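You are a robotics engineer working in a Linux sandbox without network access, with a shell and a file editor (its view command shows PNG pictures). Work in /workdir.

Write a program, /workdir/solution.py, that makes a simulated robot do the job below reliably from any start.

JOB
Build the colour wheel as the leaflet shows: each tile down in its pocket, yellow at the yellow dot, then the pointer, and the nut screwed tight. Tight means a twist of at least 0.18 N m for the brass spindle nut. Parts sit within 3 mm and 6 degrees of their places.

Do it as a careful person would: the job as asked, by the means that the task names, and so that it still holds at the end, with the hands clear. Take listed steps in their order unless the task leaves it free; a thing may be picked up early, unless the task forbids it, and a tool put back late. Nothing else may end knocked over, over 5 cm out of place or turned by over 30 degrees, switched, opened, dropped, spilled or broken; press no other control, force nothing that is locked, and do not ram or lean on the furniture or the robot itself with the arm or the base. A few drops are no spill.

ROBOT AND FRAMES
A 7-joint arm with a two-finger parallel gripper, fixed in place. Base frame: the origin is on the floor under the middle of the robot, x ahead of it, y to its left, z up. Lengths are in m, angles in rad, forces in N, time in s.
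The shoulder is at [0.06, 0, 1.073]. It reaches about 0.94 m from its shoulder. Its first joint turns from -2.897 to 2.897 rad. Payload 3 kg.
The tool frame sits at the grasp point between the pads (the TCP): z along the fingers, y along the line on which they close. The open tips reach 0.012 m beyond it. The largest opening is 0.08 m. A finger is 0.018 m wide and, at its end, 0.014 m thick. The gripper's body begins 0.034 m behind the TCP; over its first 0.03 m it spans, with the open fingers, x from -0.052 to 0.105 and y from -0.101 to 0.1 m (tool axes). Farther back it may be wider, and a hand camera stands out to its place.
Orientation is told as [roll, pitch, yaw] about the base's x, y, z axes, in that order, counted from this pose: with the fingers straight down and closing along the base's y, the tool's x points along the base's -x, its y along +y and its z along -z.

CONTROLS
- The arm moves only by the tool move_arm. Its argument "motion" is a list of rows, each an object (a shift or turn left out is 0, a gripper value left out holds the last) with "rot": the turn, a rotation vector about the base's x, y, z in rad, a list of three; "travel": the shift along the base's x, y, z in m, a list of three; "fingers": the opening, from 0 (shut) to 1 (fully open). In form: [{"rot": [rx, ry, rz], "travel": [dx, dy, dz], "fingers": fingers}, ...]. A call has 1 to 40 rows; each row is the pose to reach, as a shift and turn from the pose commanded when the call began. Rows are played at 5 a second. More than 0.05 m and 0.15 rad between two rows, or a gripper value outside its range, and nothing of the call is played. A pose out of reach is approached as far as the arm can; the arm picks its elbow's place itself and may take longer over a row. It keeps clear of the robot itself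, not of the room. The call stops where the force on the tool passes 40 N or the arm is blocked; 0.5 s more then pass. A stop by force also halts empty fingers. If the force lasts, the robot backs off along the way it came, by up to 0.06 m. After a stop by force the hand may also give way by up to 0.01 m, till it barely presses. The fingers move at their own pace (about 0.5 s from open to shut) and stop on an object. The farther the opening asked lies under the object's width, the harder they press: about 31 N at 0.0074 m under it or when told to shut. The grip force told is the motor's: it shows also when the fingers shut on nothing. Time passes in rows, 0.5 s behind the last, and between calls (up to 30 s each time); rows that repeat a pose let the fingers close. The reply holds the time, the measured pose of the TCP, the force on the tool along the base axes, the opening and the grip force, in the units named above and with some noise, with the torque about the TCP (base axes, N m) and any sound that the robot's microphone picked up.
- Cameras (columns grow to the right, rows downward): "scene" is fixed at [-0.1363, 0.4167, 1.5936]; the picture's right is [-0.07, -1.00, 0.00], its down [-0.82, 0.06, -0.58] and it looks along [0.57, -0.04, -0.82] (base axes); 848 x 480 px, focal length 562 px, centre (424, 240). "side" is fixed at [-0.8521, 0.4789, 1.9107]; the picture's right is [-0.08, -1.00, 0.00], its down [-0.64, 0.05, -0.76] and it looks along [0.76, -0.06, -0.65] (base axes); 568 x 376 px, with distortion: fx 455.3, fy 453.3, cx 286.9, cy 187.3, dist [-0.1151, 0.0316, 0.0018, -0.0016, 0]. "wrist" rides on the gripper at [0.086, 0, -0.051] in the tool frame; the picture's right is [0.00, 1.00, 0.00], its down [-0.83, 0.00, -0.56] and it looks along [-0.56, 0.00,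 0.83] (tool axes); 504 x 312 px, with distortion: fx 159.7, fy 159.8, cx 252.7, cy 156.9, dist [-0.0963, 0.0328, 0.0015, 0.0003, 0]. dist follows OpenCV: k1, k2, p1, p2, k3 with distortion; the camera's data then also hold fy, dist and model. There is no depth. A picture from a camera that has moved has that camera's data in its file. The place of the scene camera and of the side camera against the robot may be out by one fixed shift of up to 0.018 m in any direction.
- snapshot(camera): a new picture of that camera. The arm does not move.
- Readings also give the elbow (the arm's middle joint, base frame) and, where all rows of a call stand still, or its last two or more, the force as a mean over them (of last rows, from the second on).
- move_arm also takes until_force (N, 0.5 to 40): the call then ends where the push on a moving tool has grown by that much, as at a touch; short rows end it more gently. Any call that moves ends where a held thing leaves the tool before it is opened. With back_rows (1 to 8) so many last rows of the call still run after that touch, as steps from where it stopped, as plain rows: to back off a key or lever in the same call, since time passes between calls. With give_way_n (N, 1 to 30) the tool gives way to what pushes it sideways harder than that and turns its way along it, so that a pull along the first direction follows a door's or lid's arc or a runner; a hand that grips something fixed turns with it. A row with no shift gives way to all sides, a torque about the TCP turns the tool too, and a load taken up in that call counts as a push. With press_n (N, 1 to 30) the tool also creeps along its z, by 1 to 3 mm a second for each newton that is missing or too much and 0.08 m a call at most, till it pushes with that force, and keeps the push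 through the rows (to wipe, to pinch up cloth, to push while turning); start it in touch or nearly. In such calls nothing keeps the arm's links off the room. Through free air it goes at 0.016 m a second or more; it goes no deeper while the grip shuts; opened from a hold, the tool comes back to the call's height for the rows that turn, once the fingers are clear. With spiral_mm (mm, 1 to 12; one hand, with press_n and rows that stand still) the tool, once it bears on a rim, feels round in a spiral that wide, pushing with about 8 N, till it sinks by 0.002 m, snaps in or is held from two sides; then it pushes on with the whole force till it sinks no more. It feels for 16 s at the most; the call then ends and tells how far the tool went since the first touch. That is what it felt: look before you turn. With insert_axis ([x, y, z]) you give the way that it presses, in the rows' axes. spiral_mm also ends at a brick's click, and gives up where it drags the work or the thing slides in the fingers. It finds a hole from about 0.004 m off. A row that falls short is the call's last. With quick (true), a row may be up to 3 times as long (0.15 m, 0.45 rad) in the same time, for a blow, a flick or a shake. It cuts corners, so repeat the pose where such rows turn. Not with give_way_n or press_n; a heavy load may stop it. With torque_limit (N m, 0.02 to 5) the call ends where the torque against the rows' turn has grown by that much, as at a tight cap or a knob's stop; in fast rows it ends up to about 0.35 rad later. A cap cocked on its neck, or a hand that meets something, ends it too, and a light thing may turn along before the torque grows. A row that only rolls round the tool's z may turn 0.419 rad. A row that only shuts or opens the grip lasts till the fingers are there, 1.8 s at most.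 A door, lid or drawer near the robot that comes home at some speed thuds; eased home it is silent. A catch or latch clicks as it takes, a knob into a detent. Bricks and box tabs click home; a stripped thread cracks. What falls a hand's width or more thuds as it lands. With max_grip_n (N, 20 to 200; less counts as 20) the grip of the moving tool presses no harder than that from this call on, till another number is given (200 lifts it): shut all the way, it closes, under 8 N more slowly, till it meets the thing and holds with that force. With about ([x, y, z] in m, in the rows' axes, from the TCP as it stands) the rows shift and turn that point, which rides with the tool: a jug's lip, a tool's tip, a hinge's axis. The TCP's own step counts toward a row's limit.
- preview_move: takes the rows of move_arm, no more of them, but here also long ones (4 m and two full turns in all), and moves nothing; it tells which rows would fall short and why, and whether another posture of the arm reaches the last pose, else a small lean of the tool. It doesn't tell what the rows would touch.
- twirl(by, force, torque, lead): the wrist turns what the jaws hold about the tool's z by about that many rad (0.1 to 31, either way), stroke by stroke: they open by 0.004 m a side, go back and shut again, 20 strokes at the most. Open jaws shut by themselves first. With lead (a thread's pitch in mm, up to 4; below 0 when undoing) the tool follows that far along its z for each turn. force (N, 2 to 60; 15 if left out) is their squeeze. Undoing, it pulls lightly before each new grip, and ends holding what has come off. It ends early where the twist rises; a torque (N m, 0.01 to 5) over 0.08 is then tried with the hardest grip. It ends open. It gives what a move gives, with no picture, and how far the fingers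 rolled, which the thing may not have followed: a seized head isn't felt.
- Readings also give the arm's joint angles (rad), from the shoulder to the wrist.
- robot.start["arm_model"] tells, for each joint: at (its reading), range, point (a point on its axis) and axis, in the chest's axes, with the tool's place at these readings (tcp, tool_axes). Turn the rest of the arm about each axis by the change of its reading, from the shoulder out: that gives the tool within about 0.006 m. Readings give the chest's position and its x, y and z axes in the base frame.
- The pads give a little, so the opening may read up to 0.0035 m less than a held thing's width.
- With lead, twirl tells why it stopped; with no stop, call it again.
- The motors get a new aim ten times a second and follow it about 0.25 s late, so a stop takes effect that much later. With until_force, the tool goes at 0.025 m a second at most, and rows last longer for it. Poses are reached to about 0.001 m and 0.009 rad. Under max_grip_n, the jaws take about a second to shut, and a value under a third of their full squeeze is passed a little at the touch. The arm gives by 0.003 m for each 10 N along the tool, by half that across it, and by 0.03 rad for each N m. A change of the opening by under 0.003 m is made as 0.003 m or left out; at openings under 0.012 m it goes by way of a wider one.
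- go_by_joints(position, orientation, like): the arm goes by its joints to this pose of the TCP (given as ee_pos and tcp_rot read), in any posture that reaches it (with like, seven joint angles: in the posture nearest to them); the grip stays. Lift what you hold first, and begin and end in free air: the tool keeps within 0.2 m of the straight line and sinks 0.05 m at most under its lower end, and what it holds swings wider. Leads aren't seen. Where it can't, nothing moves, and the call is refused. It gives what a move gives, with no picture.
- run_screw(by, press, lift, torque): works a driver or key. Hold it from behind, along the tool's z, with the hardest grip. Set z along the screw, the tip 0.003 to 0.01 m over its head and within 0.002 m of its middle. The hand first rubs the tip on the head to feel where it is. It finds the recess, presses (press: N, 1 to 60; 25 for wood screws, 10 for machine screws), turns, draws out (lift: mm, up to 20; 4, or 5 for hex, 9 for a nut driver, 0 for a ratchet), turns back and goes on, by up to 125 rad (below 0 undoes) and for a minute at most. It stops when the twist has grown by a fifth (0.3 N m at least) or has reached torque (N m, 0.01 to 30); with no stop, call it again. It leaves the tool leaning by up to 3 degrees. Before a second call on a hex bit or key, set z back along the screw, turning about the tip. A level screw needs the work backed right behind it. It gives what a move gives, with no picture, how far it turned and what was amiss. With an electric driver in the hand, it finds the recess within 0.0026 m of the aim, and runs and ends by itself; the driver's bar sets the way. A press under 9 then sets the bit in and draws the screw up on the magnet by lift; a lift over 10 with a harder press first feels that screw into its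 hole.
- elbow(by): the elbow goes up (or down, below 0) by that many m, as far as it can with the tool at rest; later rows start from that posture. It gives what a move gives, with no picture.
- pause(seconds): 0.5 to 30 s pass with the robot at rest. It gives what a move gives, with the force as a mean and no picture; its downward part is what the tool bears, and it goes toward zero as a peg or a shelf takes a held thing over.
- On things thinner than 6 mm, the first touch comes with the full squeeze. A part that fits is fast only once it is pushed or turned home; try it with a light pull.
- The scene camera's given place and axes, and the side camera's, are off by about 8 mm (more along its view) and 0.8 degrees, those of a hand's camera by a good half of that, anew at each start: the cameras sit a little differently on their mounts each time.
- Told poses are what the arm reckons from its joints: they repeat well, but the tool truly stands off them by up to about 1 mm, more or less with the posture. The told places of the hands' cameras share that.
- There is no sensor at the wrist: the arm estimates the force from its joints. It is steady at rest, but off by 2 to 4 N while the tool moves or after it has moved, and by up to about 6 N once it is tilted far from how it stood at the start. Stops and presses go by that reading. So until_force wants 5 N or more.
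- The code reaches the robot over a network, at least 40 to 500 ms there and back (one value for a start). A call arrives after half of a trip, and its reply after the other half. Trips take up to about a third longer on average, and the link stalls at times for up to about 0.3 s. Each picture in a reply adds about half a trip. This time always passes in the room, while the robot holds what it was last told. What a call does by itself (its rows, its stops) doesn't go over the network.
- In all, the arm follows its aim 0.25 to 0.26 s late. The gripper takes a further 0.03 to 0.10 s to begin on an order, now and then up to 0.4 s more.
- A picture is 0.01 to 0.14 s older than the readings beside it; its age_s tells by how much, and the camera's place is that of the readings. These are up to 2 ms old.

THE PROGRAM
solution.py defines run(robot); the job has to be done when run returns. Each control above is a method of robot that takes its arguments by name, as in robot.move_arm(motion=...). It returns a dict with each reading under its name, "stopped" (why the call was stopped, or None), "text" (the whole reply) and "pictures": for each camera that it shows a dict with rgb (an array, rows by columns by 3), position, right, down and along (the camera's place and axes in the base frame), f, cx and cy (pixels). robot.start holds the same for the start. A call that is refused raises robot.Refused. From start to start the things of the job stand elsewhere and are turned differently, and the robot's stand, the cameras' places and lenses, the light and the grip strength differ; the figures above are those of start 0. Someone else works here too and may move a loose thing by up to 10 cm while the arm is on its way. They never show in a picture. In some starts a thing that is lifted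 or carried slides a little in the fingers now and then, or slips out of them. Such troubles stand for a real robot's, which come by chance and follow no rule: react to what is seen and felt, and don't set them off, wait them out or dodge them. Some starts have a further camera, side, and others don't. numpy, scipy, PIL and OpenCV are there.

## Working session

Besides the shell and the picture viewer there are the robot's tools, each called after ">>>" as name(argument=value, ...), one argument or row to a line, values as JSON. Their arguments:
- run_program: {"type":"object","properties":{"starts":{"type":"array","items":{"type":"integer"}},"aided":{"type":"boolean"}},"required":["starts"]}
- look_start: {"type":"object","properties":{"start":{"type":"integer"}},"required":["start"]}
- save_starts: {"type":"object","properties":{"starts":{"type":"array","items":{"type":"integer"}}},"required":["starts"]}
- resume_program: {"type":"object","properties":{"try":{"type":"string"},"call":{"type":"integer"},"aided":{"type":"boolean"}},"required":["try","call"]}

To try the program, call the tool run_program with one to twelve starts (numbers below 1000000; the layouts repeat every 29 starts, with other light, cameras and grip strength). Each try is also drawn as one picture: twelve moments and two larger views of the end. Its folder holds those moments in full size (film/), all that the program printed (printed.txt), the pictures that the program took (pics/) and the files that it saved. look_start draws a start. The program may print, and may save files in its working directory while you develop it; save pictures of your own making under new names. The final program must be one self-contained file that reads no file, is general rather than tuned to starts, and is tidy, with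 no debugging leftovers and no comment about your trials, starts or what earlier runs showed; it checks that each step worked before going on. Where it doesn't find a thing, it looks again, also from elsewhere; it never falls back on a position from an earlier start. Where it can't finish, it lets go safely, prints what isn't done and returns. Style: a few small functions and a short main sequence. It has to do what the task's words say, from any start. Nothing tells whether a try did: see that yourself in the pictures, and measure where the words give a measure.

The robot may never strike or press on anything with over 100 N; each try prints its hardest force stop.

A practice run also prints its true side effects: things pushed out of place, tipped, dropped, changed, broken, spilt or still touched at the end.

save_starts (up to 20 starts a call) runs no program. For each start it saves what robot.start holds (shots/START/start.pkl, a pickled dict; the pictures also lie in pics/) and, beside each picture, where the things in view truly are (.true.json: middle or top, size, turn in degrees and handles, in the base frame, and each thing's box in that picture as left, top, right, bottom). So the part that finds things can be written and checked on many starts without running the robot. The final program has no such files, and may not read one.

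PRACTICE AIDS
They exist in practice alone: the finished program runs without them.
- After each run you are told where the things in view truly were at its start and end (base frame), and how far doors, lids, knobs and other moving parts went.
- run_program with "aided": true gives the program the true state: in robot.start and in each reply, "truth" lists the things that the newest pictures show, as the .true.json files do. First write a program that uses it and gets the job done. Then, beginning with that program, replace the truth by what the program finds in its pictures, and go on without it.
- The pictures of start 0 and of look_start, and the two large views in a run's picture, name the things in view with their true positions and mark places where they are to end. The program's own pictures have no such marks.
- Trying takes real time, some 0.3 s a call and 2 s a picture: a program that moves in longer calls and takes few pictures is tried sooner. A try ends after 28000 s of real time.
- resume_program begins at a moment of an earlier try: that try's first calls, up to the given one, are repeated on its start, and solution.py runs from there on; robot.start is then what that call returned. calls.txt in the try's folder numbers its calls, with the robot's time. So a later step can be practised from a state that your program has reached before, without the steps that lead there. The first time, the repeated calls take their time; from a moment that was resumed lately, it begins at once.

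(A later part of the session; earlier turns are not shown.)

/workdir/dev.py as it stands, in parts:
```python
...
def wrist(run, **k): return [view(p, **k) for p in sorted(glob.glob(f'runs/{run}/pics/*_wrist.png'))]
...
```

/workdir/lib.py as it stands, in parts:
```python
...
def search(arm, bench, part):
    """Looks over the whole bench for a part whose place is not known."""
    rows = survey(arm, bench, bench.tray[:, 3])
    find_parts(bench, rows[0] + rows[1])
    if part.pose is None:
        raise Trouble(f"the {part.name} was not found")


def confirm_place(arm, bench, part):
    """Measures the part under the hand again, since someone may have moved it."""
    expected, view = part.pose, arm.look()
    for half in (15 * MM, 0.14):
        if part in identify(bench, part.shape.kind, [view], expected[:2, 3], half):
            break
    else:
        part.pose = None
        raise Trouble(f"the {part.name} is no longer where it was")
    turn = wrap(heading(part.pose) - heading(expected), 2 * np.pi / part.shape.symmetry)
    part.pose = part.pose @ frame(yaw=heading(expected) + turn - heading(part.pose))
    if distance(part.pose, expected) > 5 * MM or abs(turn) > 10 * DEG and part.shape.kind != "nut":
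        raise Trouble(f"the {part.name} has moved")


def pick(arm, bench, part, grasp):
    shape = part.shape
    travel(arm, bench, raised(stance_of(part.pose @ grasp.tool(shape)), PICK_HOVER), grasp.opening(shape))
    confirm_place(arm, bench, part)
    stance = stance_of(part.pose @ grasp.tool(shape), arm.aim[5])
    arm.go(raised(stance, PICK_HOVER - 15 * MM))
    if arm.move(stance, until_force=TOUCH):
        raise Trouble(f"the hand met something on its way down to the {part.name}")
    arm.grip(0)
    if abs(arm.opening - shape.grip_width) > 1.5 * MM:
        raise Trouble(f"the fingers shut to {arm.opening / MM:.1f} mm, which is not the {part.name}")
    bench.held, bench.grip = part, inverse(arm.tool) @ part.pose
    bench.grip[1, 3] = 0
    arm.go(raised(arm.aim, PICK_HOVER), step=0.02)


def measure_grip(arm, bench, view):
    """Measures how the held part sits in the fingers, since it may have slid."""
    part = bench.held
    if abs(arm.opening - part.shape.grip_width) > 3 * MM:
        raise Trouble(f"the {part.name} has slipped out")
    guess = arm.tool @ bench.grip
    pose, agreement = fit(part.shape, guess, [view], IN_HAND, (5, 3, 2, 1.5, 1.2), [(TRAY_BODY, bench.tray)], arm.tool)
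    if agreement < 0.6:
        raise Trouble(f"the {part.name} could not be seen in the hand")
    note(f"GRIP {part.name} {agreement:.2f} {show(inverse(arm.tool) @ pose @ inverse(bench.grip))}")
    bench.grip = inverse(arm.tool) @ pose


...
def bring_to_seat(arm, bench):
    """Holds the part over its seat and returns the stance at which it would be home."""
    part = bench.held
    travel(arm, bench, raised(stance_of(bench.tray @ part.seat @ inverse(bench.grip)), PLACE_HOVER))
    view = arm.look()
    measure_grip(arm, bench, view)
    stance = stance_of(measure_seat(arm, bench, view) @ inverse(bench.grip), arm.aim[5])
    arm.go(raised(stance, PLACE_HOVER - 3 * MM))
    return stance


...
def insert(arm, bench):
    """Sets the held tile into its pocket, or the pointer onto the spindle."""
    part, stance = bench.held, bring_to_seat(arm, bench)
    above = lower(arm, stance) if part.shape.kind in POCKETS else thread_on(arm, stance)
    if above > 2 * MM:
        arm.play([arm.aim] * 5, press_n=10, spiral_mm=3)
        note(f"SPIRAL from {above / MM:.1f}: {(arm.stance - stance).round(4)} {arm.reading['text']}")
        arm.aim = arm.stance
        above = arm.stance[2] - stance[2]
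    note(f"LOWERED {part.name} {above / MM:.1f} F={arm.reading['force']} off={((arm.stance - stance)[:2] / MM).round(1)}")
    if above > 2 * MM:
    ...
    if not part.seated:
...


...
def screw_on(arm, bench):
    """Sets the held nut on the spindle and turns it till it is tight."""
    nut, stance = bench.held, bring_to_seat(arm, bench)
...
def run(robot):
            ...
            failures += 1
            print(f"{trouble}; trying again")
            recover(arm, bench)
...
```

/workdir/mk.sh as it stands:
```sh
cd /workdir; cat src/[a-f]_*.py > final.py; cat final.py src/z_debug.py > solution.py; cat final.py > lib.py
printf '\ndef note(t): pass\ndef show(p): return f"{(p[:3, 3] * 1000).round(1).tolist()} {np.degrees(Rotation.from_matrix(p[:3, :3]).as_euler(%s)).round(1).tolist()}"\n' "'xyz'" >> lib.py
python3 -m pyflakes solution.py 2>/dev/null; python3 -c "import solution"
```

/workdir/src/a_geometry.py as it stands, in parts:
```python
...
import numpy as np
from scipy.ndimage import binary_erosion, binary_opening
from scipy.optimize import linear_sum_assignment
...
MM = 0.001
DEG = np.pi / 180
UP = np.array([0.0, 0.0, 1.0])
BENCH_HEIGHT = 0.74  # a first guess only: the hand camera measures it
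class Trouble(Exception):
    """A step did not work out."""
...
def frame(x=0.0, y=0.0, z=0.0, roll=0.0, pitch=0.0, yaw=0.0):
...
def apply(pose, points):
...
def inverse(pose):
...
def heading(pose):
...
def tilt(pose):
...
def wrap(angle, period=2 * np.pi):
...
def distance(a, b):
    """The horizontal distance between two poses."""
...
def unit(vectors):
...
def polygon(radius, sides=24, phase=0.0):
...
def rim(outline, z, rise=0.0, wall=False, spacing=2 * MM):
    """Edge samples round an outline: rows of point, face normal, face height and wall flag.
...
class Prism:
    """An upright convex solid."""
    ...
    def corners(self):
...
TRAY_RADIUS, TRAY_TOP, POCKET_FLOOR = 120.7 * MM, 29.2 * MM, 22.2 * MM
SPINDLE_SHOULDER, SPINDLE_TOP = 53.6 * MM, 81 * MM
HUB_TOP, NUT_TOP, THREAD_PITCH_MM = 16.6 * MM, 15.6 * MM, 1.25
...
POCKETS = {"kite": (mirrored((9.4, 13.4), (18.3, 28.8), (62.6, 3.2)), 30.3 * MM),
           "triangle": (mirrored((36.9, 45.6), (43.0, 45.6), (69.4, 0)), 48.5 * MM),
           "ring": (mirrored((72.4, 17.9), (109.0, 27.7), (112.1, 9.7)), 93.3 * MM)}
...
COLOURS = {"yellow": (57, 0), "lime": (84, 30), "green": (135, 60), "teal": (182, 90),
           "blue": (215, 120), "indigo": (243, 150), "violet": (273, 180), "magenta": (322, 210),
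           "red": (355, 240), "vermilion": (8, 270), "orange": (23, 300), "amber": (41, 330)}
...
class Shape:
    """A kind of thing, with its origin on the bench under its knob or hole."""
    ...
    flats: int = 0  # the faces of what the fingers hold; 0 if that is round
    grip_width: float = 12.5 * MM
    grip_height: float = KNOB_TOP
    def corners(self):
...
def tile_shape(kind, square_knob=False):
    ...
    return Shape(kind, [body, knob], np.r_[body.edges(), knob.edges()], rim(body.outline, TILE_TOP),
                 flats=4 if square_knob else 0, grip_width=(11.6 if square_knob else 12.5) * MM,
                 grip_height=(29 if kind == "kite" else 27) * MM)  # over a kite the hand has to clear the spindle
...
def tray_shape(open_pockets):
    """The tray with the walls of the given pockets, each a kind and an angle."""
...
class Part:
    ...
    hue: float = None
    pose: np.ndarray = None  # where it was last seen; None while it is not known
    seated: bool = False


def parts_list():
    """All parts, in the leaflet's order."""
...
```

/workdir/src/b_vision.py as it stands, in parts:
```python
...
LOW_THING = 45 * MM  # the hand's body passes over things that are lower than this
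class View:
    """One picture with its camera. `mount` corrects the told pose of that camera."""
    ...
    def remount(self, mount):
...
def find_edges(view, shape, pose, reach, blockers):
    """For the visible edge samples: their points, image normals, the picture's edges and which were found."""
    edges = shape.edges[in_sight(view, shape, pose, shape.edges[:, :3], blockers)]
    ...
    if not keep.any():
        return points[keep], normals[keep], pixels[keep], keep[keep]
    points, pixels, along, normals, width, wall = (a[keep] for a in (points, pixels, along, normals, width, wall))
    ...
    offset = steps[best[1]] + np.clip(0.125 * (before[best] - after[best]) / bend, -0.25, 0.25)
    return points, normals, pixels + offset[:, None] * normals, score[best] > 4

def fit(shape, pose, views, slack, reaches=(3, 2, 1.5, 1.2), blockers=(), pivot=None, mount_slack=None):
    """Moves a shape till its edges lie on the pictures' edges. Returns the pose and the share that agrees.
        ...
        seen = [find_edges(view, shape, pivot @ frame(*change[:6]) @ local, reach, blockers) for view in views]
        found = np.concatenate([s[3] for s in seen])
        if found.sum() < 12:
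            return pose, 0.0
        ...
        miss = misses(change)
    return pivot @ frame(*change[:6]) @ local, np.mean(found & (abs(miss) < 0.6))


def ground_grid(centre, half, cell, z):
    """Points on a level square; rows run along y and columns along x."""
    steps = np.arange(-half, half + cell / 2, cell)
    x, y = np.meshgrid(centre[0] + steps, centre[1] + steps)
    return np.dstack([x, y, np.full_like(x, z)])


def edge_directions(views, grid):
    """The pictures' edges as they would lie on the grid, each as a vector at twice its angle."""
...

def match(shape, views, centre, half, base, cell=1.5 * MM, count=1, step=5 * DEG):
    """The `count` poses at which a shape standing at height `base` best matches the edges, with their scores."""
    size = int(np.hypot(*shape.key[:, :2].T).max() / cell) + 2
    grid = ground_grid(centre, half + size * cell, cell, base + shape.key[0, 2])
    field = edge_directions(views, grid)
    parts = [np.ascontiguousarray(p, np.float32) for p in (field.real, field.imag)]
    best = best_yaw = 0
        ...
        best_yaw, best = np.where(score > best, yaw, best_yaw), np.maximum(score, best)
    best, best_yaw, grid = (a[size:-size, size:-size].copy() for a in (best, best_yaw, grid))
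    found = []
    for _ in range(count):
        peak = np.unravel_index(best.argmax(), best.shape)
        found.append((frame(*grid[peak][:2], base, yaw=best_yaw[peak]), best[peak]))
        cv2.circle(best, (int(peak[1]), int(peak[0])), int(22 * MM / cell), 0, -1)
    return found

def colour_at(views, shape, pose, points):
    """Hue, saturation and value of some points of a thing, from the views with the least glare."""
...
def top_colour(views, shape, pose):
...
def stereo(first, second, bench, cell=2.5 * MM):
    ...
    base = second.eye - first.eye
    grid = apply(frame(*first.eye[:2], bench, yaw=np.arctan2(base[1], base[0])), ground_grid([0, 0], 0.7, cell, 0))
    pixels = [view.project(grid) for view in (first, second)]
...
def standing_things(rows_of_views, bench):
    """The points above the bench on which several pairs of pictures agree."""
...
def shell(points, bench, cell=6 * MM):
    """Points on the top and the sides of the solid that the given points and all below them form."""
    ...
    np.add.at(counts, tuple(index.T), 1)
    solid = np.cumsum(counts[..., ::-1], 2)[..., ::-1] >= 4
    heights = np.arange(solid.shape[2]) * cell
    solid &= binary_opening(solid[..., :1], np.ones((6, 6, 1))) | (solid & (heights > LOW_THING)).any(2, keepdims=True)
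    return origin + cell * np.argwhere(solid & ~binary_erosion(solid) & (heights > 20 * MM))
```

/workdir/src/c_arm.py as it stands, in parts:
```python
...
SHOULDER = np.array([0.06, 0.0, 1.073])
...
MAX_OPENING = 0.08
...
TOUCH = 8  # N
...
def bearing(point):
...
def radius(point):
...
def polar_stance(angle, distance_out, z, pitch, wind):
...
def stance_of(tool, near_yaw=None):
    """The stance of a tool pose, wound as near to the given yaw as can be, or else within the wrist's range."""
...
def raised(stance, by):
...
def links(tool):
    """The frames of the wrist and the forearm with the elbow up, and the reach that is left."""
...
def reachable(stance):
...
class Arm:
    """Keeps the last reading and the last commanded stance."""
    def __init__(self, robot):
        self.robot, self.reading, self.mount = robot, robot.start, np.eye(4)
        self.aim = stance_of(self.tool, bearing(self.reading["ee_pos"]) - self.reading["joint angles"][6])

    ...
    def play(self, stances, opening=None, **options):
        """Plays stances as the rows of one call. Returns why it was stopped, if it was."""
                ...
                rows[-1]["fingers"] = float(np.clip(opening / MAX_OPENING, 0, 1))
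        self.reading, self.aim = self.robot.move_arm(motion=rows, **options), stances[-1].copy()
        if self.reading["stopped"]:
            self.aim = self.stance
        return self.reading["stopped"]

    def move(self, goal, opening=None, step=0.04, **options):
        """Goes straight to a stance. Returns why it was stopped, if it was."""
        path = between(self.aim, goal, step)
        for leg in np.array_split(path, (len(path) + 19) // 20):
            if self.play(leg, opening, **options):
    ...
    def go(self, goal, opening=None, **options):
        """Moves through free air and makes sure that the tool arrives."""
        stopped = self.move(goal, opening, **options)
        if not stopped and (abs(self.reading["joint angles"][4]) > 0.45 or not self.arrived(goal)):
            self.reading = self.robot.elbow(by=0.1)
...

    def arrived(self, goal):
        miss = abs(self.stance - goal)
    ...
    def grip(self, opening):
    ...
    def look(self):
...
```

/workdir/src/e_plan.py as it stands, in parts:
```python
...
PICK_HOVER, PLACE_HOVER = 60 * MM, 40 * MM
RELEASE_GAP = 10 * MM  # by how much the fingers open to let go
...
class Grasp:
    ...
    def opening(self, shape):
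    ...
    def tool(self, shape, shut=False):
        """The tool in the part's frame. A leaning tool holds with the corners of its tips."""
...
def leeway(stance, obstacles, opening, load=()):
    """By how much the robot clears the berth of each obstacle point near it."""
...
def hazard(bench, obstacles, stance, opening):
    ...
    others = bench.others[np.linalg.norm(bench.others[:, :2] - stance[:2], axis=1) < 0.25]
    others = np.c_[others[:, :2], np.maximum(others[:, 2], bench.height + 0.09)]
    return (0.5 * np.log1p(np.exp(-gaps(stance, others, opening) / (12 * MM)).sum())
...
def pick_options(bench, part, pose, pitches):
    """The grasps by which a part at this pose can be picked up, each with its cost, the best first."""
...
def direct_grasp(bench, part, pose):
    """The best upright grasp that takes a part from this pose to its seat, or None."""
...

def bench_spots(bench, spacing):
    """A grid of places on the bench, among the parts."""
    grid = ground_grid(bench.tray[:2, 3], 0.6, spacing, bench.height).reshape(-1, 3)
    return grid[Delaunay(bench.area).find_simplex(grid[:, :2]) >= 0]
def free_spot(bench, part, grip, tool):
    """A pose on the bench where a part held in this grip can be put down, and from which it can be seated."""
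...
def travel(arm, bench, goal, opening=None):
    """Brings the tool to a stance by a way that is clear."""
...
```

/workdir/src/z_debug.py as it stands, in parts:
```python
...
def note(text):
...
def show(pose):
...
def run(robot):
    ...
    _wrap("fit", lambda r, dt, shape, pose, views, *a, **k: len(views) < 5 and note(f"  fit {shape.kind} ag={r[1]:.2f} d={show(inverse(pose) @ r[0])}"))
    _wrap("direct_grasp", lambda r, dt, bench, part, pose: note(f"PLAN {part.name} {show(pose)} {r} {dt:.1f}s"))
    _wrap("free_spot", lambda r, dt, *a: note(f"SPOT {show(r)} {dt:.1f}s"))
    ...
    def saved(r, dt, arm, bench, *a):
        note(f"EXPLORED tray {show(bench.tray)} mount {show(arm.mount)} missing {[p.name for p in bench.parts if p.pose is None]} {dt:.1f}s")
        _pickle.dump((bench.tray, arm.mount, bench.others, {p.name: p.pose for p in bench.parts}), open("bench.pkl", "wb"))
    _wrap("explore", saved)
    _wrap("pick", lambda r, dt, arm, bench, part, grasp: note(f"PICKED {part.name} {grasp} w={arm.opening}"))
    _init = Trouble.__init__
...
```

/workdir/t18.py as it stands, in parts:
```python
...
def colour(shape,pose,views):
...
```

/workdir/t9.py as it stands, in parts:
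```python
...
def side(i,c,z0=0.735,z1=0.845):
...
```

```bash
cd /workdir; python3 - <<'E'
def sub(f,a,b):
    s=open(f).read(); assert a in s,(f,a); open(f,'w').write(s.replace(a,b,1))
A,B,C,D,E_='src/a_geometry.py','src/b_vision.py','src/c_arm.py','src/d_bench.py','src/e_plan.py'
sub(A,'import binary_erosion, binary_opening','import binary_erosion, label')
sub(A,'''    pose: np.ndarray = None  # where it was last seen; None while it is not known
    seated: bool = False
''','''    pose: np.ndarray = None  # where it was last seen or felt
    lost: bool = True  # whether it has to be looked for
    seated: bool = False
    attempts: int = 0
''')
sub(A,'(11.6 if square_knob else 12.5)','(11.4 if square_knob else 12.7)')
sub(A,'grip_width: float = 12.5 * MM','grip_width: float = 0.0')
sub(B,'''    solid = np.cumsum(counts[..., ::-1], 2)[..., ::-1] >= 4
    heights = np.arange(solid.shape[2]) * cell
    solid &= binary_opening(solid[..., :1], np.ones((6, 6, 1))) | (solid & (heights > LOW_THING)).any(2, keepdims=True)
    return origin + cell * np.argwhere(solid & ~binary_erosion(solid) & (heights > 20 * MM))''','''    clusters = label(counts >= 2, np.ones((3, 3, 3)))[0]
    counts *= (clusters > 0) & (np.bincount(clusters.ravel())[clusters] >= 80)  # small clusters are mismatches
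    solid = np.cumsum(counts[..., ::-1], 2)[..., ::-1] >= 4
    return origin + cell * np.argwhere(solid & ~binary_erosion(solid) & (np.arange(solid.shape[2]) * cell > 20 * MM))''')
# strength weights
sub(B,"the picture's edges and which were found.","the picture's edges and their weights.")
sub(B,'return points[keep], normals[keep], pixels[keep], keep[keep]','return points[keep], normals[keep], pixels[keep], width[keep]')
sub(B,'''    return points, normals, pixels + offset[:, None] * normals, score[best] > 4''','''    return points, normals, pixels + offset[:, None] * normals, np.clip((score[best] - 2.5) / 6, 0, 1)''')
sub(B,'''        found = np.concatenate([s[3] for s in seen])
        if found.sum() < 12:''','''        found = np.concatenate([s[3] for s in seen])
        if np.count_nonzero(found) < 12:''')
sub(B,'np.mean(found & (abs(miss) < 0.6))','np.average((found > 0) & (abs(miss) < 0.6), weights=1 + found)')
sub(B,'''def ground_grid(centre, half, cell, z):
    """Points on a level square; rows run along y and columns along x."""
    steps = np.arange(-half, half + cell / 2, cell)
    x, y = np.meshgrid(centre[0] + steps, centre[1] + steps)
    return np.dstack([x, y, np.full_like(x, z)])
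''','''def square_grid(plane, half, cell, z=0.0):
    """Points on a square round a frame's z axis; rows run along its y and columns along its x."""
    x, y = np.meshgrid(*[np.arange(-half, half + cell / 2, cell)] * 2)
    return apply(plane, np.dstack([x, y, np.full_like(x, z)]))
''')
sub(B,'''def match(shape, views, centre, half, base, cell=1.5 * MM, count=1, step=5 * DEG):
    """The `count` poses at which a shape standing at height `base` best matches the edges, with their scores."""
    size = int(np.hypot(*shape.key[:, :2].T).max() / cell) + 2
    grid = ground_grid(centre, half + size * cell, cell, base + shape.key[0, 2])
    field = edge_directions(views, grid)
''','''def match(shape, views, plane, half, cell=2 * MM, count=1, step=7.5 * DEG):
    """The `count` poses at which a shape standing on a plane best matches the edges, with their scores."""
    size = int(np.hypot(*shape.key[:, :2].T).max() / cell) + 2
    field = edge_directions(views, square_grid(plane, half + size * cell, cell, shape.key[0, 2]))
''')
sub(B,'''    best, best_yaw, grid = (a[size:-size, size:-size].copy() for a in (best, best_yaw, grid))
    found = []
    for _ in range(count):
        peak = np.unravel_index(best.argmax(), best.shape)
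        found.append((frame(*grid[peak][:2], base, yaw=best_yaw[peak]), best[peak]))
        cv2.circle(best, (int(peak[1]), int(peak[0])), int(22 * MM / cell), 0, -1)
''','''    best, best_yaw, found = best[size:-size, size:-size].copy(), best_yaw[size:-size, size:-size], []
    for _ in range(count):
        row, column = map(int, np.unravel_index(best.argmax(), best.shape))
        found.append((plane @ frame(column * cell - half, row * cell - half, yaw=best_yaw[row, column]), best[row, column]))
        cv2.circle(best, (column, row), int(22 * MM / cell), 0, -1)
''')
sub(B,'grid = apply(frame(*first.eye[:2], bench, yaw=np.arctan2(base[1], base[0])), ground_grid([0, 0], 0.7, cell, 0))','grid = square_grid(frame(*first.eye[:2], bench, yaw=np.arctan2(base[1], base[0])), 0.7, cell)')
sub(E_,'ground_grid(bench.tray[:2, 3], 0.6, spacing, bench.height)','square_grid(bench.under(bench.tray), 0.6, spacing)')
sub(E_,'bench.height + 0.09)]','bench.height + 0.1)]')
sub(C,'''        self.reading, self.aim = self.robot.move_arm(motion=rows, **options), stances[-1].copy()
        if self.reading["stopped"]:
            self.aim = self.stance
        return self.reading["stopped"]
''','''        self.reading, self.aim = self.robot.move_arm(motion=rows, **options), stances[-1].copy()
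        stopped = self.reading["stopped"]
        if stopped and "row's line" in stopped:
            way = unit(self.aim[:3] - start[:3, 3])
            self.aim[:3] += way * (way @ (self.stance - self.aim)[:3])
        elif stopped or "press_n" in options:
            self.aim = self.stance
        return stopped
''')
sub(C,'''        if not stopped and (abs(self.reading["joint angles"][4]) > 0.45 or not self.arrived(goal)):''','''        if not stopped and (self.elbow_swing() > 0.08 or not self.arrived(goal)):''')
sub(C,'''    def arrived(self, goal):''','''    def elbow_swing(self):
        """How far the elbow has strayed from the upright plane through the shoulder and the wrist."""
        return abs(unit(np.cross(UP, links(self.tool)[0][:3, 3] - SHOULDER)) @ (self.reading["elbow"] - SHOULDER))

    def arrived(self, goal):''')
E
cat > src/d_bench.py <<'E'


# ---------------------------------------------------------------- the bench, and finding things on it

SURVEY_HEIGHT = 0.34
LYING = [3 * MM, 3 * MM, 0, 0, 0, 0.1]  # the slack of a thing that lies flat at a known height
ANYHOW = [4 * MM, 4 * MM, 6 * MM, 0.12, 0.12, 0.12]
TRAY_BODY = Shape("tray", [Prism(polygon(TRAY_RADIUS), 0, TRAY_TOP - 1 * MM), *tray_shape([]).solids], None, None)


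class Bench:
    """What is known of the bench: the tray, the parts, and whatever else stands there."""

    def __init__(self):
        self.parts, self.tray, self.height = parts_list(), None, BENCH_HEIGHT
        self.others = np.zeros((0, 3))  # points on things that are not of the kit
        self.area = np.zeros((0, 2))  # places that are known to be on the bench
        self.held = self.grip = None  # the part in the hand, and its pose in the tool frame
        self.grip_is_sure = False
        self.jaws_middle = 0.0  # where the hand camera sees it, along the tool's y

    def under(self, pose):
        return frame(*pose[:2, 3], self.height)

    def lies_flat(self, part):
        return abs(part.pose[2, 3] - self.height) < 0.1 * MM and tilt(part.pose) < 0.1 * DEG

    def tray_model(self):
        return tray_shape([(p.shape.kind, heading(p.seat)) for p in self.parts
                           if p.shape.kind in POCKETS and not p.seated])

    def move_tray(self, pose):
        self.tray = pose
        for part in self.parts:
            if part.seated:
                part.pose = pose @ part.seat

    def lying(self, but=None):
        return [p for p in self.parts if p.pose is not None and p not in (but, self.held)]

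    def blockers(self, near, but=None):
        """The shapes and poses of the parts that may hide things near a pose."""
        return [(p.shape, p.pose) for p in self.lying(but) if distance(p.pose, near) < 0.15]

    def obstacles(self, but=None):
        """Points to keep clear of, with the berth that each needs as a fourth column."""
        groups = [(self.others[self.others[:, 2] > self.height + LOW_THING], 6 * MM)]
        groups += [(apply(p.pose, p.shape.corners()), 1.5 * MM) for p in self.lying(but)]
        if self.tray is not None:
            top = rim(polygon(TRAY_RADIUS, 60), TRAY_TOP, spacing=1)[:, :3]
            groups += [(apply(self.tray, top), 1.5 * MM), (apply(self.tray, tray_shape([]).corners()), 4 * MM)]
        return np.vstack([np.c_[points, np.full(len(points), berth)] for points, berth in groups])


def survey(arm, bench, centre):
    """Takes two rows of pictures from high above the kit: one on the near side, one on the far side."""
    angle, out, z = bearing(centre), radius(centre), bench.height + SURVEY_HEIGHT
    sweep, rows = np.linspace(0.39, -0.39, 7) / out, []
    for stances in ([polar_stance(angle + a, out - 0.09, z, 0.5, 0) for a in sweep],
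                    [polar_stance(angle - 0.85 * a, out + 0.06, z, 0.75, np.pi) for a in sweep]):
        rows.append([])
        for stance in stances:
            travel(arm, bench, stance, 0)
            rows[-1].append(arm.look())
    return rows


def look_around(arm, bench, spot):
    """Pictures of a spot from three sides, from as near as the hand can safely get."""
    obstacles, angle, views = bench.obstacles(), bearing(spot), []
    for wind in sorted((-1.2, 0.9, 3.0), key=lambda w: abs(angle + w - arm.aim[5])):
        for back, height in itertools.product(np.arange(0.01, 0.2, 0.02), (0.14, 0.17, 0.2)):
            stance = polar_stance(angle, radius(spot) - back, bench.height + height, 0, wind)
            if reachable(stance) and leeway(stance, obstacles, MAX_OPENING).min() > 12 * MM:
                travel(arm, bench, stance, MAX_OPENING)
                views.append(arm.look())
                break
    if not views:
        raise Trouble("the hand camera cannot be brought to look there")
    return views


def sight_tray(robot, bench, attempt):
    """Roughly where the tray is, as a fixed camera sees it."""
    cameras = [name for name in ("scene", "side") if name in robot.start["pictures"]]
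    camera = cameras[attempt % len(cameras)]
    view = View(robot.snapshot(camera=camera)["pictures"][camera])
    pose, score = match(bench.tray_model(), [view], frame(0.3, 0, bench.height), 0.7, 3 * MM, step=10 * DEG)[0]
    if score < 0.3 or not 0.3 < radius(pose[:, 3]) < 0.8:
        raise Trouble(f"the {camera} camera does not show the tray")
    return pose


def measure_tray(arm, bench, rough, high_views):
    """Measures the tray and the hand camera's mount from four sides, and turns the tray's x to the yellow dot."""
    shape = bench.tray_model()
    pose = match(shape, high_views, bench.under(rough), 0.1, step=3 * DEG)[0][0]
    angle, out, views = bearing(pose[:, 3]), radius(pose[:, 3]), []
    arm.go(polar_stance(angle, out - 0.05, arm.aim[2], 0.45, np.pi))
    for short, height, pitch, wind in ((0.05, 0.19, 0.45, np.pi), (0.03, 0.16, 0, 1.5),
                                       (0.02, 0.16, 0.4, 0), (0.03, 0.16, 0, -1.5)):
        arm.go(polar_stance(angle, out - short, bench.height + height, pitch, wind))
        views.append(arm.look())
    for used, reaches in ((views, (8, 6, 4, 3, 2)), (views + high_views, (3, 2, 1.5, 1.2))):
        pose, agreement = fit(shape, pose, used, [0.01, 0.01, 0.01, 0, 0, 0.05], reaches,
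                              mount_slack=[5 * MM] * 3 + [0.01] * 3)
        arm.mount = inverse(views[0].told) @ views[0].pose
        for view in high_views:
            view.remount(arm.mount)
    if agreement < 0.75:
        raise Trouble("the tray could not be measured")
    dot = rim(polygon(6 * MM, 12), POCKET_FLOOR)[:, :3] + [33 * MM, 0, 0]
    hues = np.array([colour_at(views, shape, pose @ frame(yaw=k * 120 * DEG), dot)[0] for k in range(3)])
    wanted = [COLOURS[colour][0] for colour in ("yellow", "blue", "red")]
    errors = [abs(wrap(np.roll(hues, -k) - wanted, 360)).max() for k in range(3)]
    if min(errors) > 35:
        raise Trouble("the tray's dots could not be read")
    bench.tray, bench.height = pose @ frame(yaw=np.argmin(errors) * 120 * DEG), pose[2, 3]
    return views


def track_tray(bench, views, in_hand=()):
    """Measures the tray again, since it is loose."""
    shape, start = bench.tray_model(), bench.tray
    for _ in range(2):
        pose, agreement = fit(shape, start, views, [2 * MM, 2 * MM, 1 * MM, 0, 0, 0.01],
                              blockers=[*bench.blockers(start), *in_hand])
        if agreement > 0.6:
            return bench.move_tray(pose)
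        found = match(shape, views, bench.under(bench.tray), 0.12, step=3 * DEG)[0][0]
        start = bench.under(found) @ frame(yaw=heading(start) + wrap(heading(found) - heading(start), 120 * DEG))
    raise Trouble("the tray is not to be seen where it was")


def colour_error(part, colour):
    """How far a colour is from a part's; over 1 it is not that part's."""
    hue, saturation, value = colour
    if part.hue is None:
        return saturation * value / 0.25
    return abs(wrap(hue - part.hue, 360)) / 22 + (saturation < 0.15)


def sightings(shape, views, plane, half, count):
    """The likely poses of a shape that lies flat, each with its quality and colour."""
    found = []
    for pose, score in match(shape, views, plane, half, count=count):
        pose, agreement = fit(shape, pose, views, LYING)
        if score > 0.45 and agreement > 0.65:
            found.append((pose, score * agreement, top_colour(views, shape, pose)))
    return found


def mismatch(part, pose, quality, colour):
    """How badly a sighting suits a part; at 1 it is not that part."""
    elsewhere = part.pose is None or distance(pose, part.pose) > 15 * MM
    return min(1, colour_error(part, colour) + 0.2 * elsewhere + 0.3 * (1 - quality))


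def identify(bench, kind, views, near, half):
    """Looks for the loose parts of one kind on the bench, notes where they lie and returns those it found."""
    parts = [p for p in bench.parts if p.shape.kind == kind and not p.seated and p is not bench.held]
    found = sightings(parts[0].shape, views, bench.under(near), half, 1 if half < 20 * MM else len(parts) + 3)
    costs = np.array([[mismatch(part, *s) for s in found] for part in parts]).reshape(len(parts), -1)
    pairs = [(parts[i], found[j]) for i, j in zip(*linear_sum_assignment(costs)) if costs[i, j] < 1]
    for part, (pose, _, _) in pairs:
        part.pose, part.lost = pose, False
    return [part for part, _ in pairs]


def find_askew(bench, part, views):
    """Looks near its last place for a part that leans, or lies on other things. Returns its pose or None."""
    shape, blockers = part.shape, bench.blockers(part.pose, part) + [(TRAY_BODY, bench.tray)]
    leans = [(0, 0)] + [(lean * DEG, k * 2 * np.pi / count) for lean, count in ((13, 6), (26, 12)) for k in range(count)]
    guesses = []
    for height, (lean, way) in itertools.product((8 * MM, 28 * MM, 48 * MM), leans):
        plane = bench.under(part.pose) @ frame(z=height, pitch=lean, yaw=way)
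        guesses += [(score, pose, view) for view in views[:2] for pose, score in match(shape, [view], plane, 0.06, count=3)
                    if colour_error(part, top_colour([view], shape, pose)) < 0.6]
    best = (0.62, None)
    for _, pose, view in sorted(guesses, key=lambda guess: -guess[0])[:30]:
        pose = fit(shape, pose, [view], ANYHOW, (4, 3, 2), blockers)[0]
        pose, agreement = fit(shape, pose, views, ANYHOW, (8, 5, 3, 2, 1.5, 1.2), blockers)
        if agreement > best[0] and colour_error(part, top_colour(views, shape, pose)) < 0.6:
            best = agreement, pose
    return best[1]


def take_stock(bench, rows, more_views=()):
    """Notes from a survey where the loose parts lie and what else stands in the arm's way."""
    for kind in {p.shape.kind for p in bench.parts if not p.seated and p is not bench.held}:
        identify(bench, kind, [*rows[0], *rows[1], *more_views], bench.tray, 0.6)
    places = np.array([p.pose[:2, 3] for p in bench.lying()] + list(bench.tray[:2, 3] + polygon(TRAY_RADIUS - 20 * MM, 36)))
    bench.area = np.r_[bench.area, places]
    points = standing_things(rows, bench.height)
    of_the_kit = (cKDTree(places).query(points[:, :2])[0] < 45 * MM) & (points[:, 2] < bench.height + LOW_THING)
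    of_the_kit |= np.linalg.norm(points[:, :2] - bench.tray[:2, 3], axis=1) < TRAY_RADIUS
    bench.others = shell(points[~of_the_kit], bench.height)


def explore(arm, bench, attempt):
    """Finds the tray, the parts, and what else stands on the bench."""
    rough = sight_tray(arm.robot, bench, attempt)
    rows = survey(arm, bench, rough[:, 3])
    take_stock(bench, rows, measure_tray(arm, bench, rough, rows[0] + rows[1]))
E
cat > src/f_work.py <<'E'


# ---------------------------------------------------------------- handling the parts

IN_HAND = [1.5 * MM, 0.6 * MM, 1.5 * MM, 0.001, 0.02, 0.08]  # the slack of a held part, in the tool frame
NUT_TORQUE = 0.3  # N m
MAX_ATTEMPTS = 10


def is_home(bench, part, pose):
    miss = inverse(bench.tray @ part.seat) @ pose
    turn = wrap(heading(miss), 2 * np.pi / part.shape.symmetry)
    return (np.linalg.norm(miss[:2, 3]) < 2 * MM and miss[2, 3] < 1.5 * MM and tilt(miss) < 2.5 * DEG
            and (abs(turn) < 4 * DEG or part.shape.kind == "nut"))


def seen_home(bench, part, views):
    """Whether the pictures show a part down in its seat."""
    seat = bench.tray @ part.seat
    blockers = bench.blockers(seat, part) + [(TRAY_BODY, bench.tray)]
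    pose, agreement = fit(part.shape, seat, views, [0.6 * MM, 0.6 * MM, 2 * MM, 0.04, 0.04, 0.03], blockers=blockers)
    note(f"HOME? {part.name} {agreement:.2f} {show(inverse(seat) @ pose)}")
    return agreement > 0.6 and is_home(bench, part, pose)


def search(arm, bench, part):
    """Looks for a lost part: closely round its last place, then over the whole bench."""
    if part.pose is not None:
        views = look_around(arm, bench, part.pose[:, 3])
        if distance(part.pose, bench.tray) < TRAY_RADIUS:
            track_tray(bench, views)
            part.seated = seen_home(bench, part, views)
        if part.seated:
            part.pose, part.lost = bench.tray @ part.seat, False
        elif part not in identify(bench, part.shape.kind, views, part.pose, 0.14):
            pose = find_askew(bench, part, views)
            note(f"ASKEW {part.name} {None if pose is None else show(inverse(bench.tray @ part.seat) @ pose)}")
            if pose is not None:
                part.pose, part.lost = pose, False
    if part.lost:
        take_stock(bench, survey(arm, bench, bench.tray[:, 3]))
    if part.lost:
        raise Trouble(f"the {part.name} was not found")


def confirm_place(arm, bench, part):
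    """Measures the part under the hand again, since someone may have moved it."""
    expected, view = part.pose, arm.look()
    if not any(part in identify(bench, part.shape.kind, [view], expected, half) for half in (15 * MM, 0.14)):
        part.lost = True
        raise Trouble(f"the {part.name} is no longer where it was")
    turn = wrap(heading(part.pose) - heading(expected), 2 * np.pi / part.shape.symmetry)
    part.pose = part.pose @ frame(yaw=heading(expected) + turn - heading(part.pose))
    if distance(part.pose, expected) > 5 * MM or abs(turn) > 10 * DEG and part.shape.kind != "nut":
        raise Trouble(f"the {part.name} has moved")


def pick(arm, bench, part, grasp):
    shape = part.shape
    travel(arm, bench, raised(stance_of(part.pose @ grasp.tool(shape)), PICK_HOVER), grasp.opening(shape))
    if bench.lies_flat(part):
        confirm_place(arm, bench, part)
    stance = stance_of(part.pose @ grasp.tool(shape), arm.aim[5])
    arm.go(raised(stance, PICK_HOVER - 20 * MM))
    part.lost = True
    if arm.move(stance, until_force=TOUCH):
        raise Trouble(f"the hand met something on its way down to the {part.name}")
    arm.grip(0)
    if not -2 * MM < arm.opening - shape.grip_width < 6 * MM:
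        raise Trouble(f"the fingers shut to {arm.opening / MM:.1f} mm, which is not the {part.name}")
    bench.held, bench.grip, part.lost = part, inverse(arm.tool) @ part.pose, False
    bench.grip[1, 3] = bench.jaws_middle
    bench.grip_is_sure = bench.lies_flat(part) and grasp.pitch == 0 and arm.opening < shape.grip_width + 1 * MM
    arm.go(raised(arm.aim, PICK_HOVER), step=0.02)


def measure_grip(arm, bench, view):
    """Measures how the held part sits in the fingers, since it may have slid."""
    part, blockers = bench.held, [(TRAY_BODY, bench.tray)]
    fits = [fit(part.shape, arm.tool @ bench.grip, [view], IN_HAND, reaches, blockers, arm.tool)
            for reaches in ((2, 1.5, 1.2), (5, 3, 2, 1.5, 1.2))]
    pose, agreement = fits[int(fits[1][1] > fits[0][1] + 0.05)]
    note(f"GRIP {part.name} {fits[0][1]:.2f} {fits[1][1]:.2f} {show(inverse(arm.tool) @ pose @ inverse(bench.grip))}")
    if agreement < 0.5:
        bench.grip_is_sure = False
        return
    bench.grip = inverse(arm.tool) @ pose
    if bench.grip_is_sure:
        bench.jaws_middle += 0.3 * (bench.grip[1, 3] - bench.jaws_middle)


def let_go(arm, bench):
    part, bench.held = bench.held, None
    part.pose, part.lost = arm.tool @ bench.grip, True
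    arm.grip(arm.opening + RELEASE_GAP)
    arm.go(raised(arm.aim, PLACE_HOVER), step=0.02)


def put_down(arm, bench):
    """Lays the held part on a free spot of the bench, from where it can be taken afresh."""
    part = bench.held
    pose = free_spot(bench, part, bench.grip, arm.tool)
    stance = stance_of(pose @ inverse(bench.grip))
    travel(arm, bench, raised(stance, PICK_HOVER))
    arm.go(raised(stance, 35 * MM), step=0.02)
    arm.move(raised(stance, -3 * MM), step=3 * MM, until_force=TOUCH)
    if arm.stance[2] > stance[2] + 10 * MM:
        bench.others = np.r_[bench.others, [pose[:3, 3]]]
        raise Trouble(f"the spot for the {part.name} is not free")
    let_go(arm, bench)
    part.pose, part.lost = pose, False


def bring_to_seat(arm, bench):
    """Holds the part over its seat and returns the stance at which it would be home."""
    part = bench.held
    travel(arm, bench, raised(stance_of(bench.tray @ part.seat @ inverse(bench.grip)), PLACE_HOVER))
    view = arm.look()
    measure_grip(arm, bench, view)
    track_tray(bench, [view], [(part.shape, arm.tool @ bench.grip)])
    if not fits_to_seat(bench):
        raise Trouble(f"the {part.name} has shifted in the fingers")
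    stance = stance_of(bench.tray @ part.seat @ inverse(bench.grip), arm.aim[5])
    arm.go(raised(stance, PLACE_HOVER - 3 * MM))
    return stance


def ease_in(arm, stance, mouth):
    """Lowers the held part into a fit that begins `mouth` above its seat, feeling for it where it catches."""
    arm.go(raised(stance, mouth + 4 * MM), step=0.02)
    for height in (*np.arange(mouth - 3 * MM, 1 * MM, -4 * MM), -1 * MM):
        arm.move(np.r_[arm.aim[:2], stance[2] + height, arm.aim[3:]], step=2 * MM)
        note(f"EASE {height / MM:.0f} {((arm.stance - stance)[:3] / MM).round(1).tolist()}")
        if arm.stance[2] > stance[2] + max(height, 0) + 1.2 * MM:
            arm.play([arm.aim] * 5, press_n=8, spiral_mm=3)
            note(f"SPIRAL {((arm.stance - stance)[:3] / MM).round(1).tolist()} {arm.reading['stopped']}")
            return


def insert(arm, bench):
    """Sets the held tile into its pocket, or the pointer onto the spindle."""
    part = bench.held
    mouth = TRAY_TOP - POCKET_FLOOR if part.shape.kind in POCKETS else SPINDLE_TOP - SPINDLE_SHOULDER
    ease_in(arm, bring_to_seat(arm, bench), mouth)
    let_go(arm, bench)
    views = [arm.look()]
    track_tray(bench, views)
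    if not seen_home(bench, part, views):
        raise Trouble(f"the {part.name} does not seem to sit right")
    part.pose, part.lost, part.seated = bench.tray @ part.seat, False, True


def screw_on(arm, bench):
    """Sets the held nut on the spindle and turns it till it is tight."""
    nut, stance = bench.held, bring_to_seat(arm, bench)
    arm.go(raised(stance, 16 * MM), step=0.02)
    arm.move(raised(stance, 5 * MM), step=2 * MM, until_force=TOUCH)
    note(f"NUT on {((arm.stance - stance)[:3] / MM).round(1).tolist()}")
    for _ in range(4):
        arm.reading = arm.robot.twirl(by=25, lead=THREAD_PITCH_MM, torque=NUT_TORQUE)
        note(f"NUT {((arm.stance - stance)[:3] / MM).round(1).tolist()} {arm.reading['stopped']}")
        if arm.reading["stopped"]:
            break
    arm.aim = stance_of(arm.tool, bearing(arm.stance) - arm.reading["joint angles"][6])
    let_go(arm, bench)
    nut.pose, nut.lost, nut.seated = bench.tray @ nut.seat, False, True


def advance(arm, bench, part):
    """Takes a part one stage further toward its seat, from wherever it is."""
    if part.lost:
        return search(arm, bench, part)
    if bench.held is None:
        grasp = bench.lies_flat(part) and direct_grasp(bench, part, part.pose)
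        pick(arm, bench, part, grasp or any_grasp(bench, part))
    if not fits_to_seat(bench):
        put_down(arm, bench)
    elif part.shape.kind == "nut":
        screw_on(arm, bench)
    else:
        insert(arm, bench)


def recover(arm, bench):
    """Gets the hand clear after a stage that failed."""
    if bench.held is not None and arm.opening < bench.held.shape.grip_width - 3 * MM:
        bench.held.pose, bench.held.lost, bench.held = bench.under(arm.tool @ bench.grip), True, None
    if arm.aim[2] < bench.height + 0.085:
        if bench.held is None and arm.opening > 2 * MM:
            arm.grip(arm.opening + RELEASE_GAP)
        arm.move(raised(arm.aim, bench.height + 0.09 - arm.aim[2]), step=0.02)


def next_part(bench):
    """The handiest part of the first step that is not finished, or None."""
    left = [p for p in bench.parts if not p.seated]
    return min(left, default=None, key=lambda p: (p is not bench.held, p.step, p.pose is None,
                                                  not p.lost, p.attempts // 4, p.pose is None or radius(p.pose[:, 3])))


def run(robot):
    arm, bench = Arm(robot), Bench()
    explore(arm, bench, 0)
    while (part := next_part(bench)) and part.attempts < MAX_ATTEMPTS:
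        part.attempts += 1
        try:
            advance(arm, bench, part)
        except Trouble as trouble:
            print(f"{trouble}; trying again")
            recover(arm, bench)
    arm.move(raised(arm.aim, 0.1))
    views = look_around(arm, bench, bench.tray[:, 3])
    track_tray(bench, views)
    for part in bench.parts:
        seen_home(bench, part, views)
E
python3 - <<'E'
def sub(f,a,b):
    s=open(f).read(); assert a in s,(f,a); open(f,'w').write(s.replace(a,b,1))
E_='/workdir/src/e_plan.py'
sub(E_,'''def bench_spots(''','''def any_grasp(bench, part):
    """The best grasp that only has to fetch a part from where it lies."""
    pitches = np.arange(-45, 46, 7.5) * DEG
    options = pick_options(bench, part, part.pose, [0]) or pick_options(bench, part, part.pose, pitches)
    if not options:
        raise Trouble(f"the {part.name} is out of reach")
    return options[0][1]


def fits_to_seat(bench):
    """Whether the held part can be seated as it is held."""
    part = bench.held
    stance = stance_of(bench.tray @ part.seat @ inverse(bench.grip))
    return (bench.grip_is_sure and abs(stance[3:5]).max() < 5 * DEG and reachable(stance)
            and leeway(stance, bench.obstacles(), part.shape.grip_width + RELEASE_GAP).min() > -1.5 * MM)


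def bench_spots(''')
Z='/workdir/src/z_debug.py'
sub(Z,'''p is None]}''' if False else '''if p.pose is None]}''','''if p.lost]}''')
sub(Z,'''{part.name} {grasp} w=''','''{part.name} {np.degrees([grasp.yaw, grasp.pitch]).round().tolist()} {grasp.shift} w=''')
sub(Z,'''{show(pose)} {r} {dt:.1f}s''','''{show(pose)} {r and (round(r.yaw / DEG), r.shift)} {dt:.1f}s''')
E
sh mk.sh
```

```text
(no output)
```

>>> run_program(
  starts=[22,17],
)

```text
start 22: the program ran to its end; ended at 899 s after 462 calls; force stops 0; side effects: none; picture: runs/012_start22/film.png
truly, at the start (base frame, m): yellow ring tile middle [0.171, 0.475, 0.754], turned -40.0 degrees; amber ring tile middle [0.355, 0.521, 0.754], turned -117.0 degrees; orange ring tile middle [0.095, 0.401, 0.754], turned -8.0 degrees; vermilion ring tile middle [0.295, 0.458, 0.754], turned -45.0 degrees; red ring tile middle [0.312, 0.761, 0.754], turned 45.0 degrees; magenta ring tile middle [0.251, 0.414, 0.754], turned -49.0 degrees; violet ring tile middle [0.108, 0.581, 0.754], turned -142.0 degrees; indigo ring tile middle [0.192, 0.377, 0.754], turned -62.0 degrees; blue ring tile middle [0.259, 0.644, 0.754], turned -163.0 degrees; teal ring tile middle [0.034, 0.618, 0.754], turned 28.0 degrees; green ring tile middle [0.068, 0.502, 0.754], turned -47.0 degrees; lime ring tile middle [0.206, 0.574, 0.754], turned -25.0 degrees; yellow kite tile middle [0.503, 0.185, 0.754], turned -30.0 degrees; orange triangle tile middle [0.679, 0.111, 0.754], turned -41.0 degrees; red kite tile middle [0.561, 0.242, 0.754], turned -60.0 degrees; violet triangle tile middle [0.597, -0.012, 0.754], turned 21.0 degrees
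truly, at the end (base frame, m): yellow ring tile middle [0.467, 0.394, 0.776], turned -45.0 degrees; amber ring tile middle [0.49, 0.353, 0.776], turned -75.0 degrees; orange ring tile middle [0.49, 0.305, 0.776], turned -105.0 degrees; vermilion ring tile middle [0.466, 0.264, 0.776], turned -135.0 degrees; red ring tile middle [0.425, 0.24, 0.776], turned -165.0 degrees; magenta ring tile middle [0.377, 0.24, 0.776], turned 164.0 degrees; violet ring tile middle [0.336, 0.265, 0.776], turned 135.0 degrees; indigo ring tile middle [0.313, 0.306, 0.776], turned 105.0 degrees; blue ring tile middle [0.313, 0.354, 0.776], turned 75.0 degrees; teal ring tile middle [0.337, 0.394, 0.776], turned 45.0 degrees; green ring tile middle [0.379, 0.419, 0.776], turned 15.0 degrees; lime ring tile middle [0.426, 0.418, 0.776], turned -16.0 degrees; yellow kite tile middle [0.427, 0.355, 0.776], turned -46.0 degrees; orange triangle tile middle [0.452, 0.316, 0.776], turned -106.0 degrees; red kite tile middle [0.411, 0.294, 0.776], turned -166.0 degrees; violet triangle tile middle [0.364, 0.292, 0.776], turned 135.0 degrees
the orange ring tile has shifted in the fingers; trying again
the arm did not get there (stopped in row 5: the held thing left the tool; the commanded pose is now the measured one); trying again
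the pointer is no longer where it was; trying again
the pointer is no longer where it was; trying again

start 17: the program ran to its end; ended at 849 s after 426 calls; force stops 0; side effects: none; picture: runs/012_start17/film.png
truly, at the start (base frame, m): yellow ring tile middle [0.275, 0.527, 0.754], turned -32.0 degrees; amber ring tile middle [0.436, 0.559, 0.754], turned -45.0 degrees; orange ring tile middle [0.196, 0.49, 0.754], turned 123.0 degrees; vermilion ring tile middle [0.398, 0.5, 0.754], turned -45.0 degrees; red ring tile middle [0.416, 0.695, 0.754], turned 39.0 degrees; magenta ring tile middle [0.351, 0.451, 0.754], turned -50.0 degrees; violet ring tile middle [0.29, 0.656, 0.754], turned -17.0 degrees; indigo ring tile middle [0.297, 0.408, 0.754], turned -66.0 degrees; blue ring tile middle [0.398, 0.622, 0.754], turned -46.0 degrees; teal ring tile middle [0.228, 0.614, 0.754], turned 160.0 degrees; green ring tile middle [0.098, 0.611, 0.754], turned 164.0 degrees; lime ring tile middle [0.345, 0.569, 0.754], turned -38.0 degrees; yellow kite tile middle [0.616, 0.193, 0.754], turned -15.0 degrees; orange triangle tile middle [0.753, 0.146, 0.754], turned -31.0 degrees; red kite tile middle [0.698, 0.275, 0.754], turned 150.0 degrees; violet triangle tile middle [0.655, 0.036, 0.754], turned -58.0 degrees
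truly, at the end (base frame, m): yellow ring tile middle [0.573, 0.428, 0.776], turned -46.0 degrees; amber ring tile middle [0.596, 0.386, 0.776], turned -76.0 degrees; orange ring tile middle [0.595, 0.339, 0.776], turned -106.0 degrees; vermilion ring tile middle [0.571, 0.298, 0.776], turned -136.0 degrees; red ring tile middle [0.529, 0.275, 0.776], turned -166.0 degrees; magenta ring tile middle [0.481, 0.276, 0.776], turned 164.0 degrees; violet ring tile middle [0.441, 0.3, 0.776], turned 134.0 degrees; indigo ring tile middle [0.418, 0.342, 0.776], turned 104.0 degrees; blue ring tile middle [0.419, 0.389, 0.776], turned 73.0 degrees; teal ring tile middle [0.444, 0.43, 0.776], turned 44.0 degrees; green ring tile middle [0.485, 0.453, 0.776], turned 14.0 degrees; lime ring tile middle [0.532, 0.452, 0.776], turned -16.0 degrees; yellow kite tile middle [0.533, 0.389, 0.776], turned -46.0 degrees; orange triangle tile middle [0.558, 0.35, 0.776], turned -106.0 degrees; red kite tile middle [0.516, 0.329, 0.776], turned -166.0 degrees; violet triangle tile middle [0.469, 0.328, 0.776], turned 134.0 degrees
the yellow ring tile does not seem to sit right; trying again
the arm did not get there (stopped in row 3: the held thing left the tool; the commanded pose is now the measured one); trying again
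the lime ring tile has moved; trying again
```

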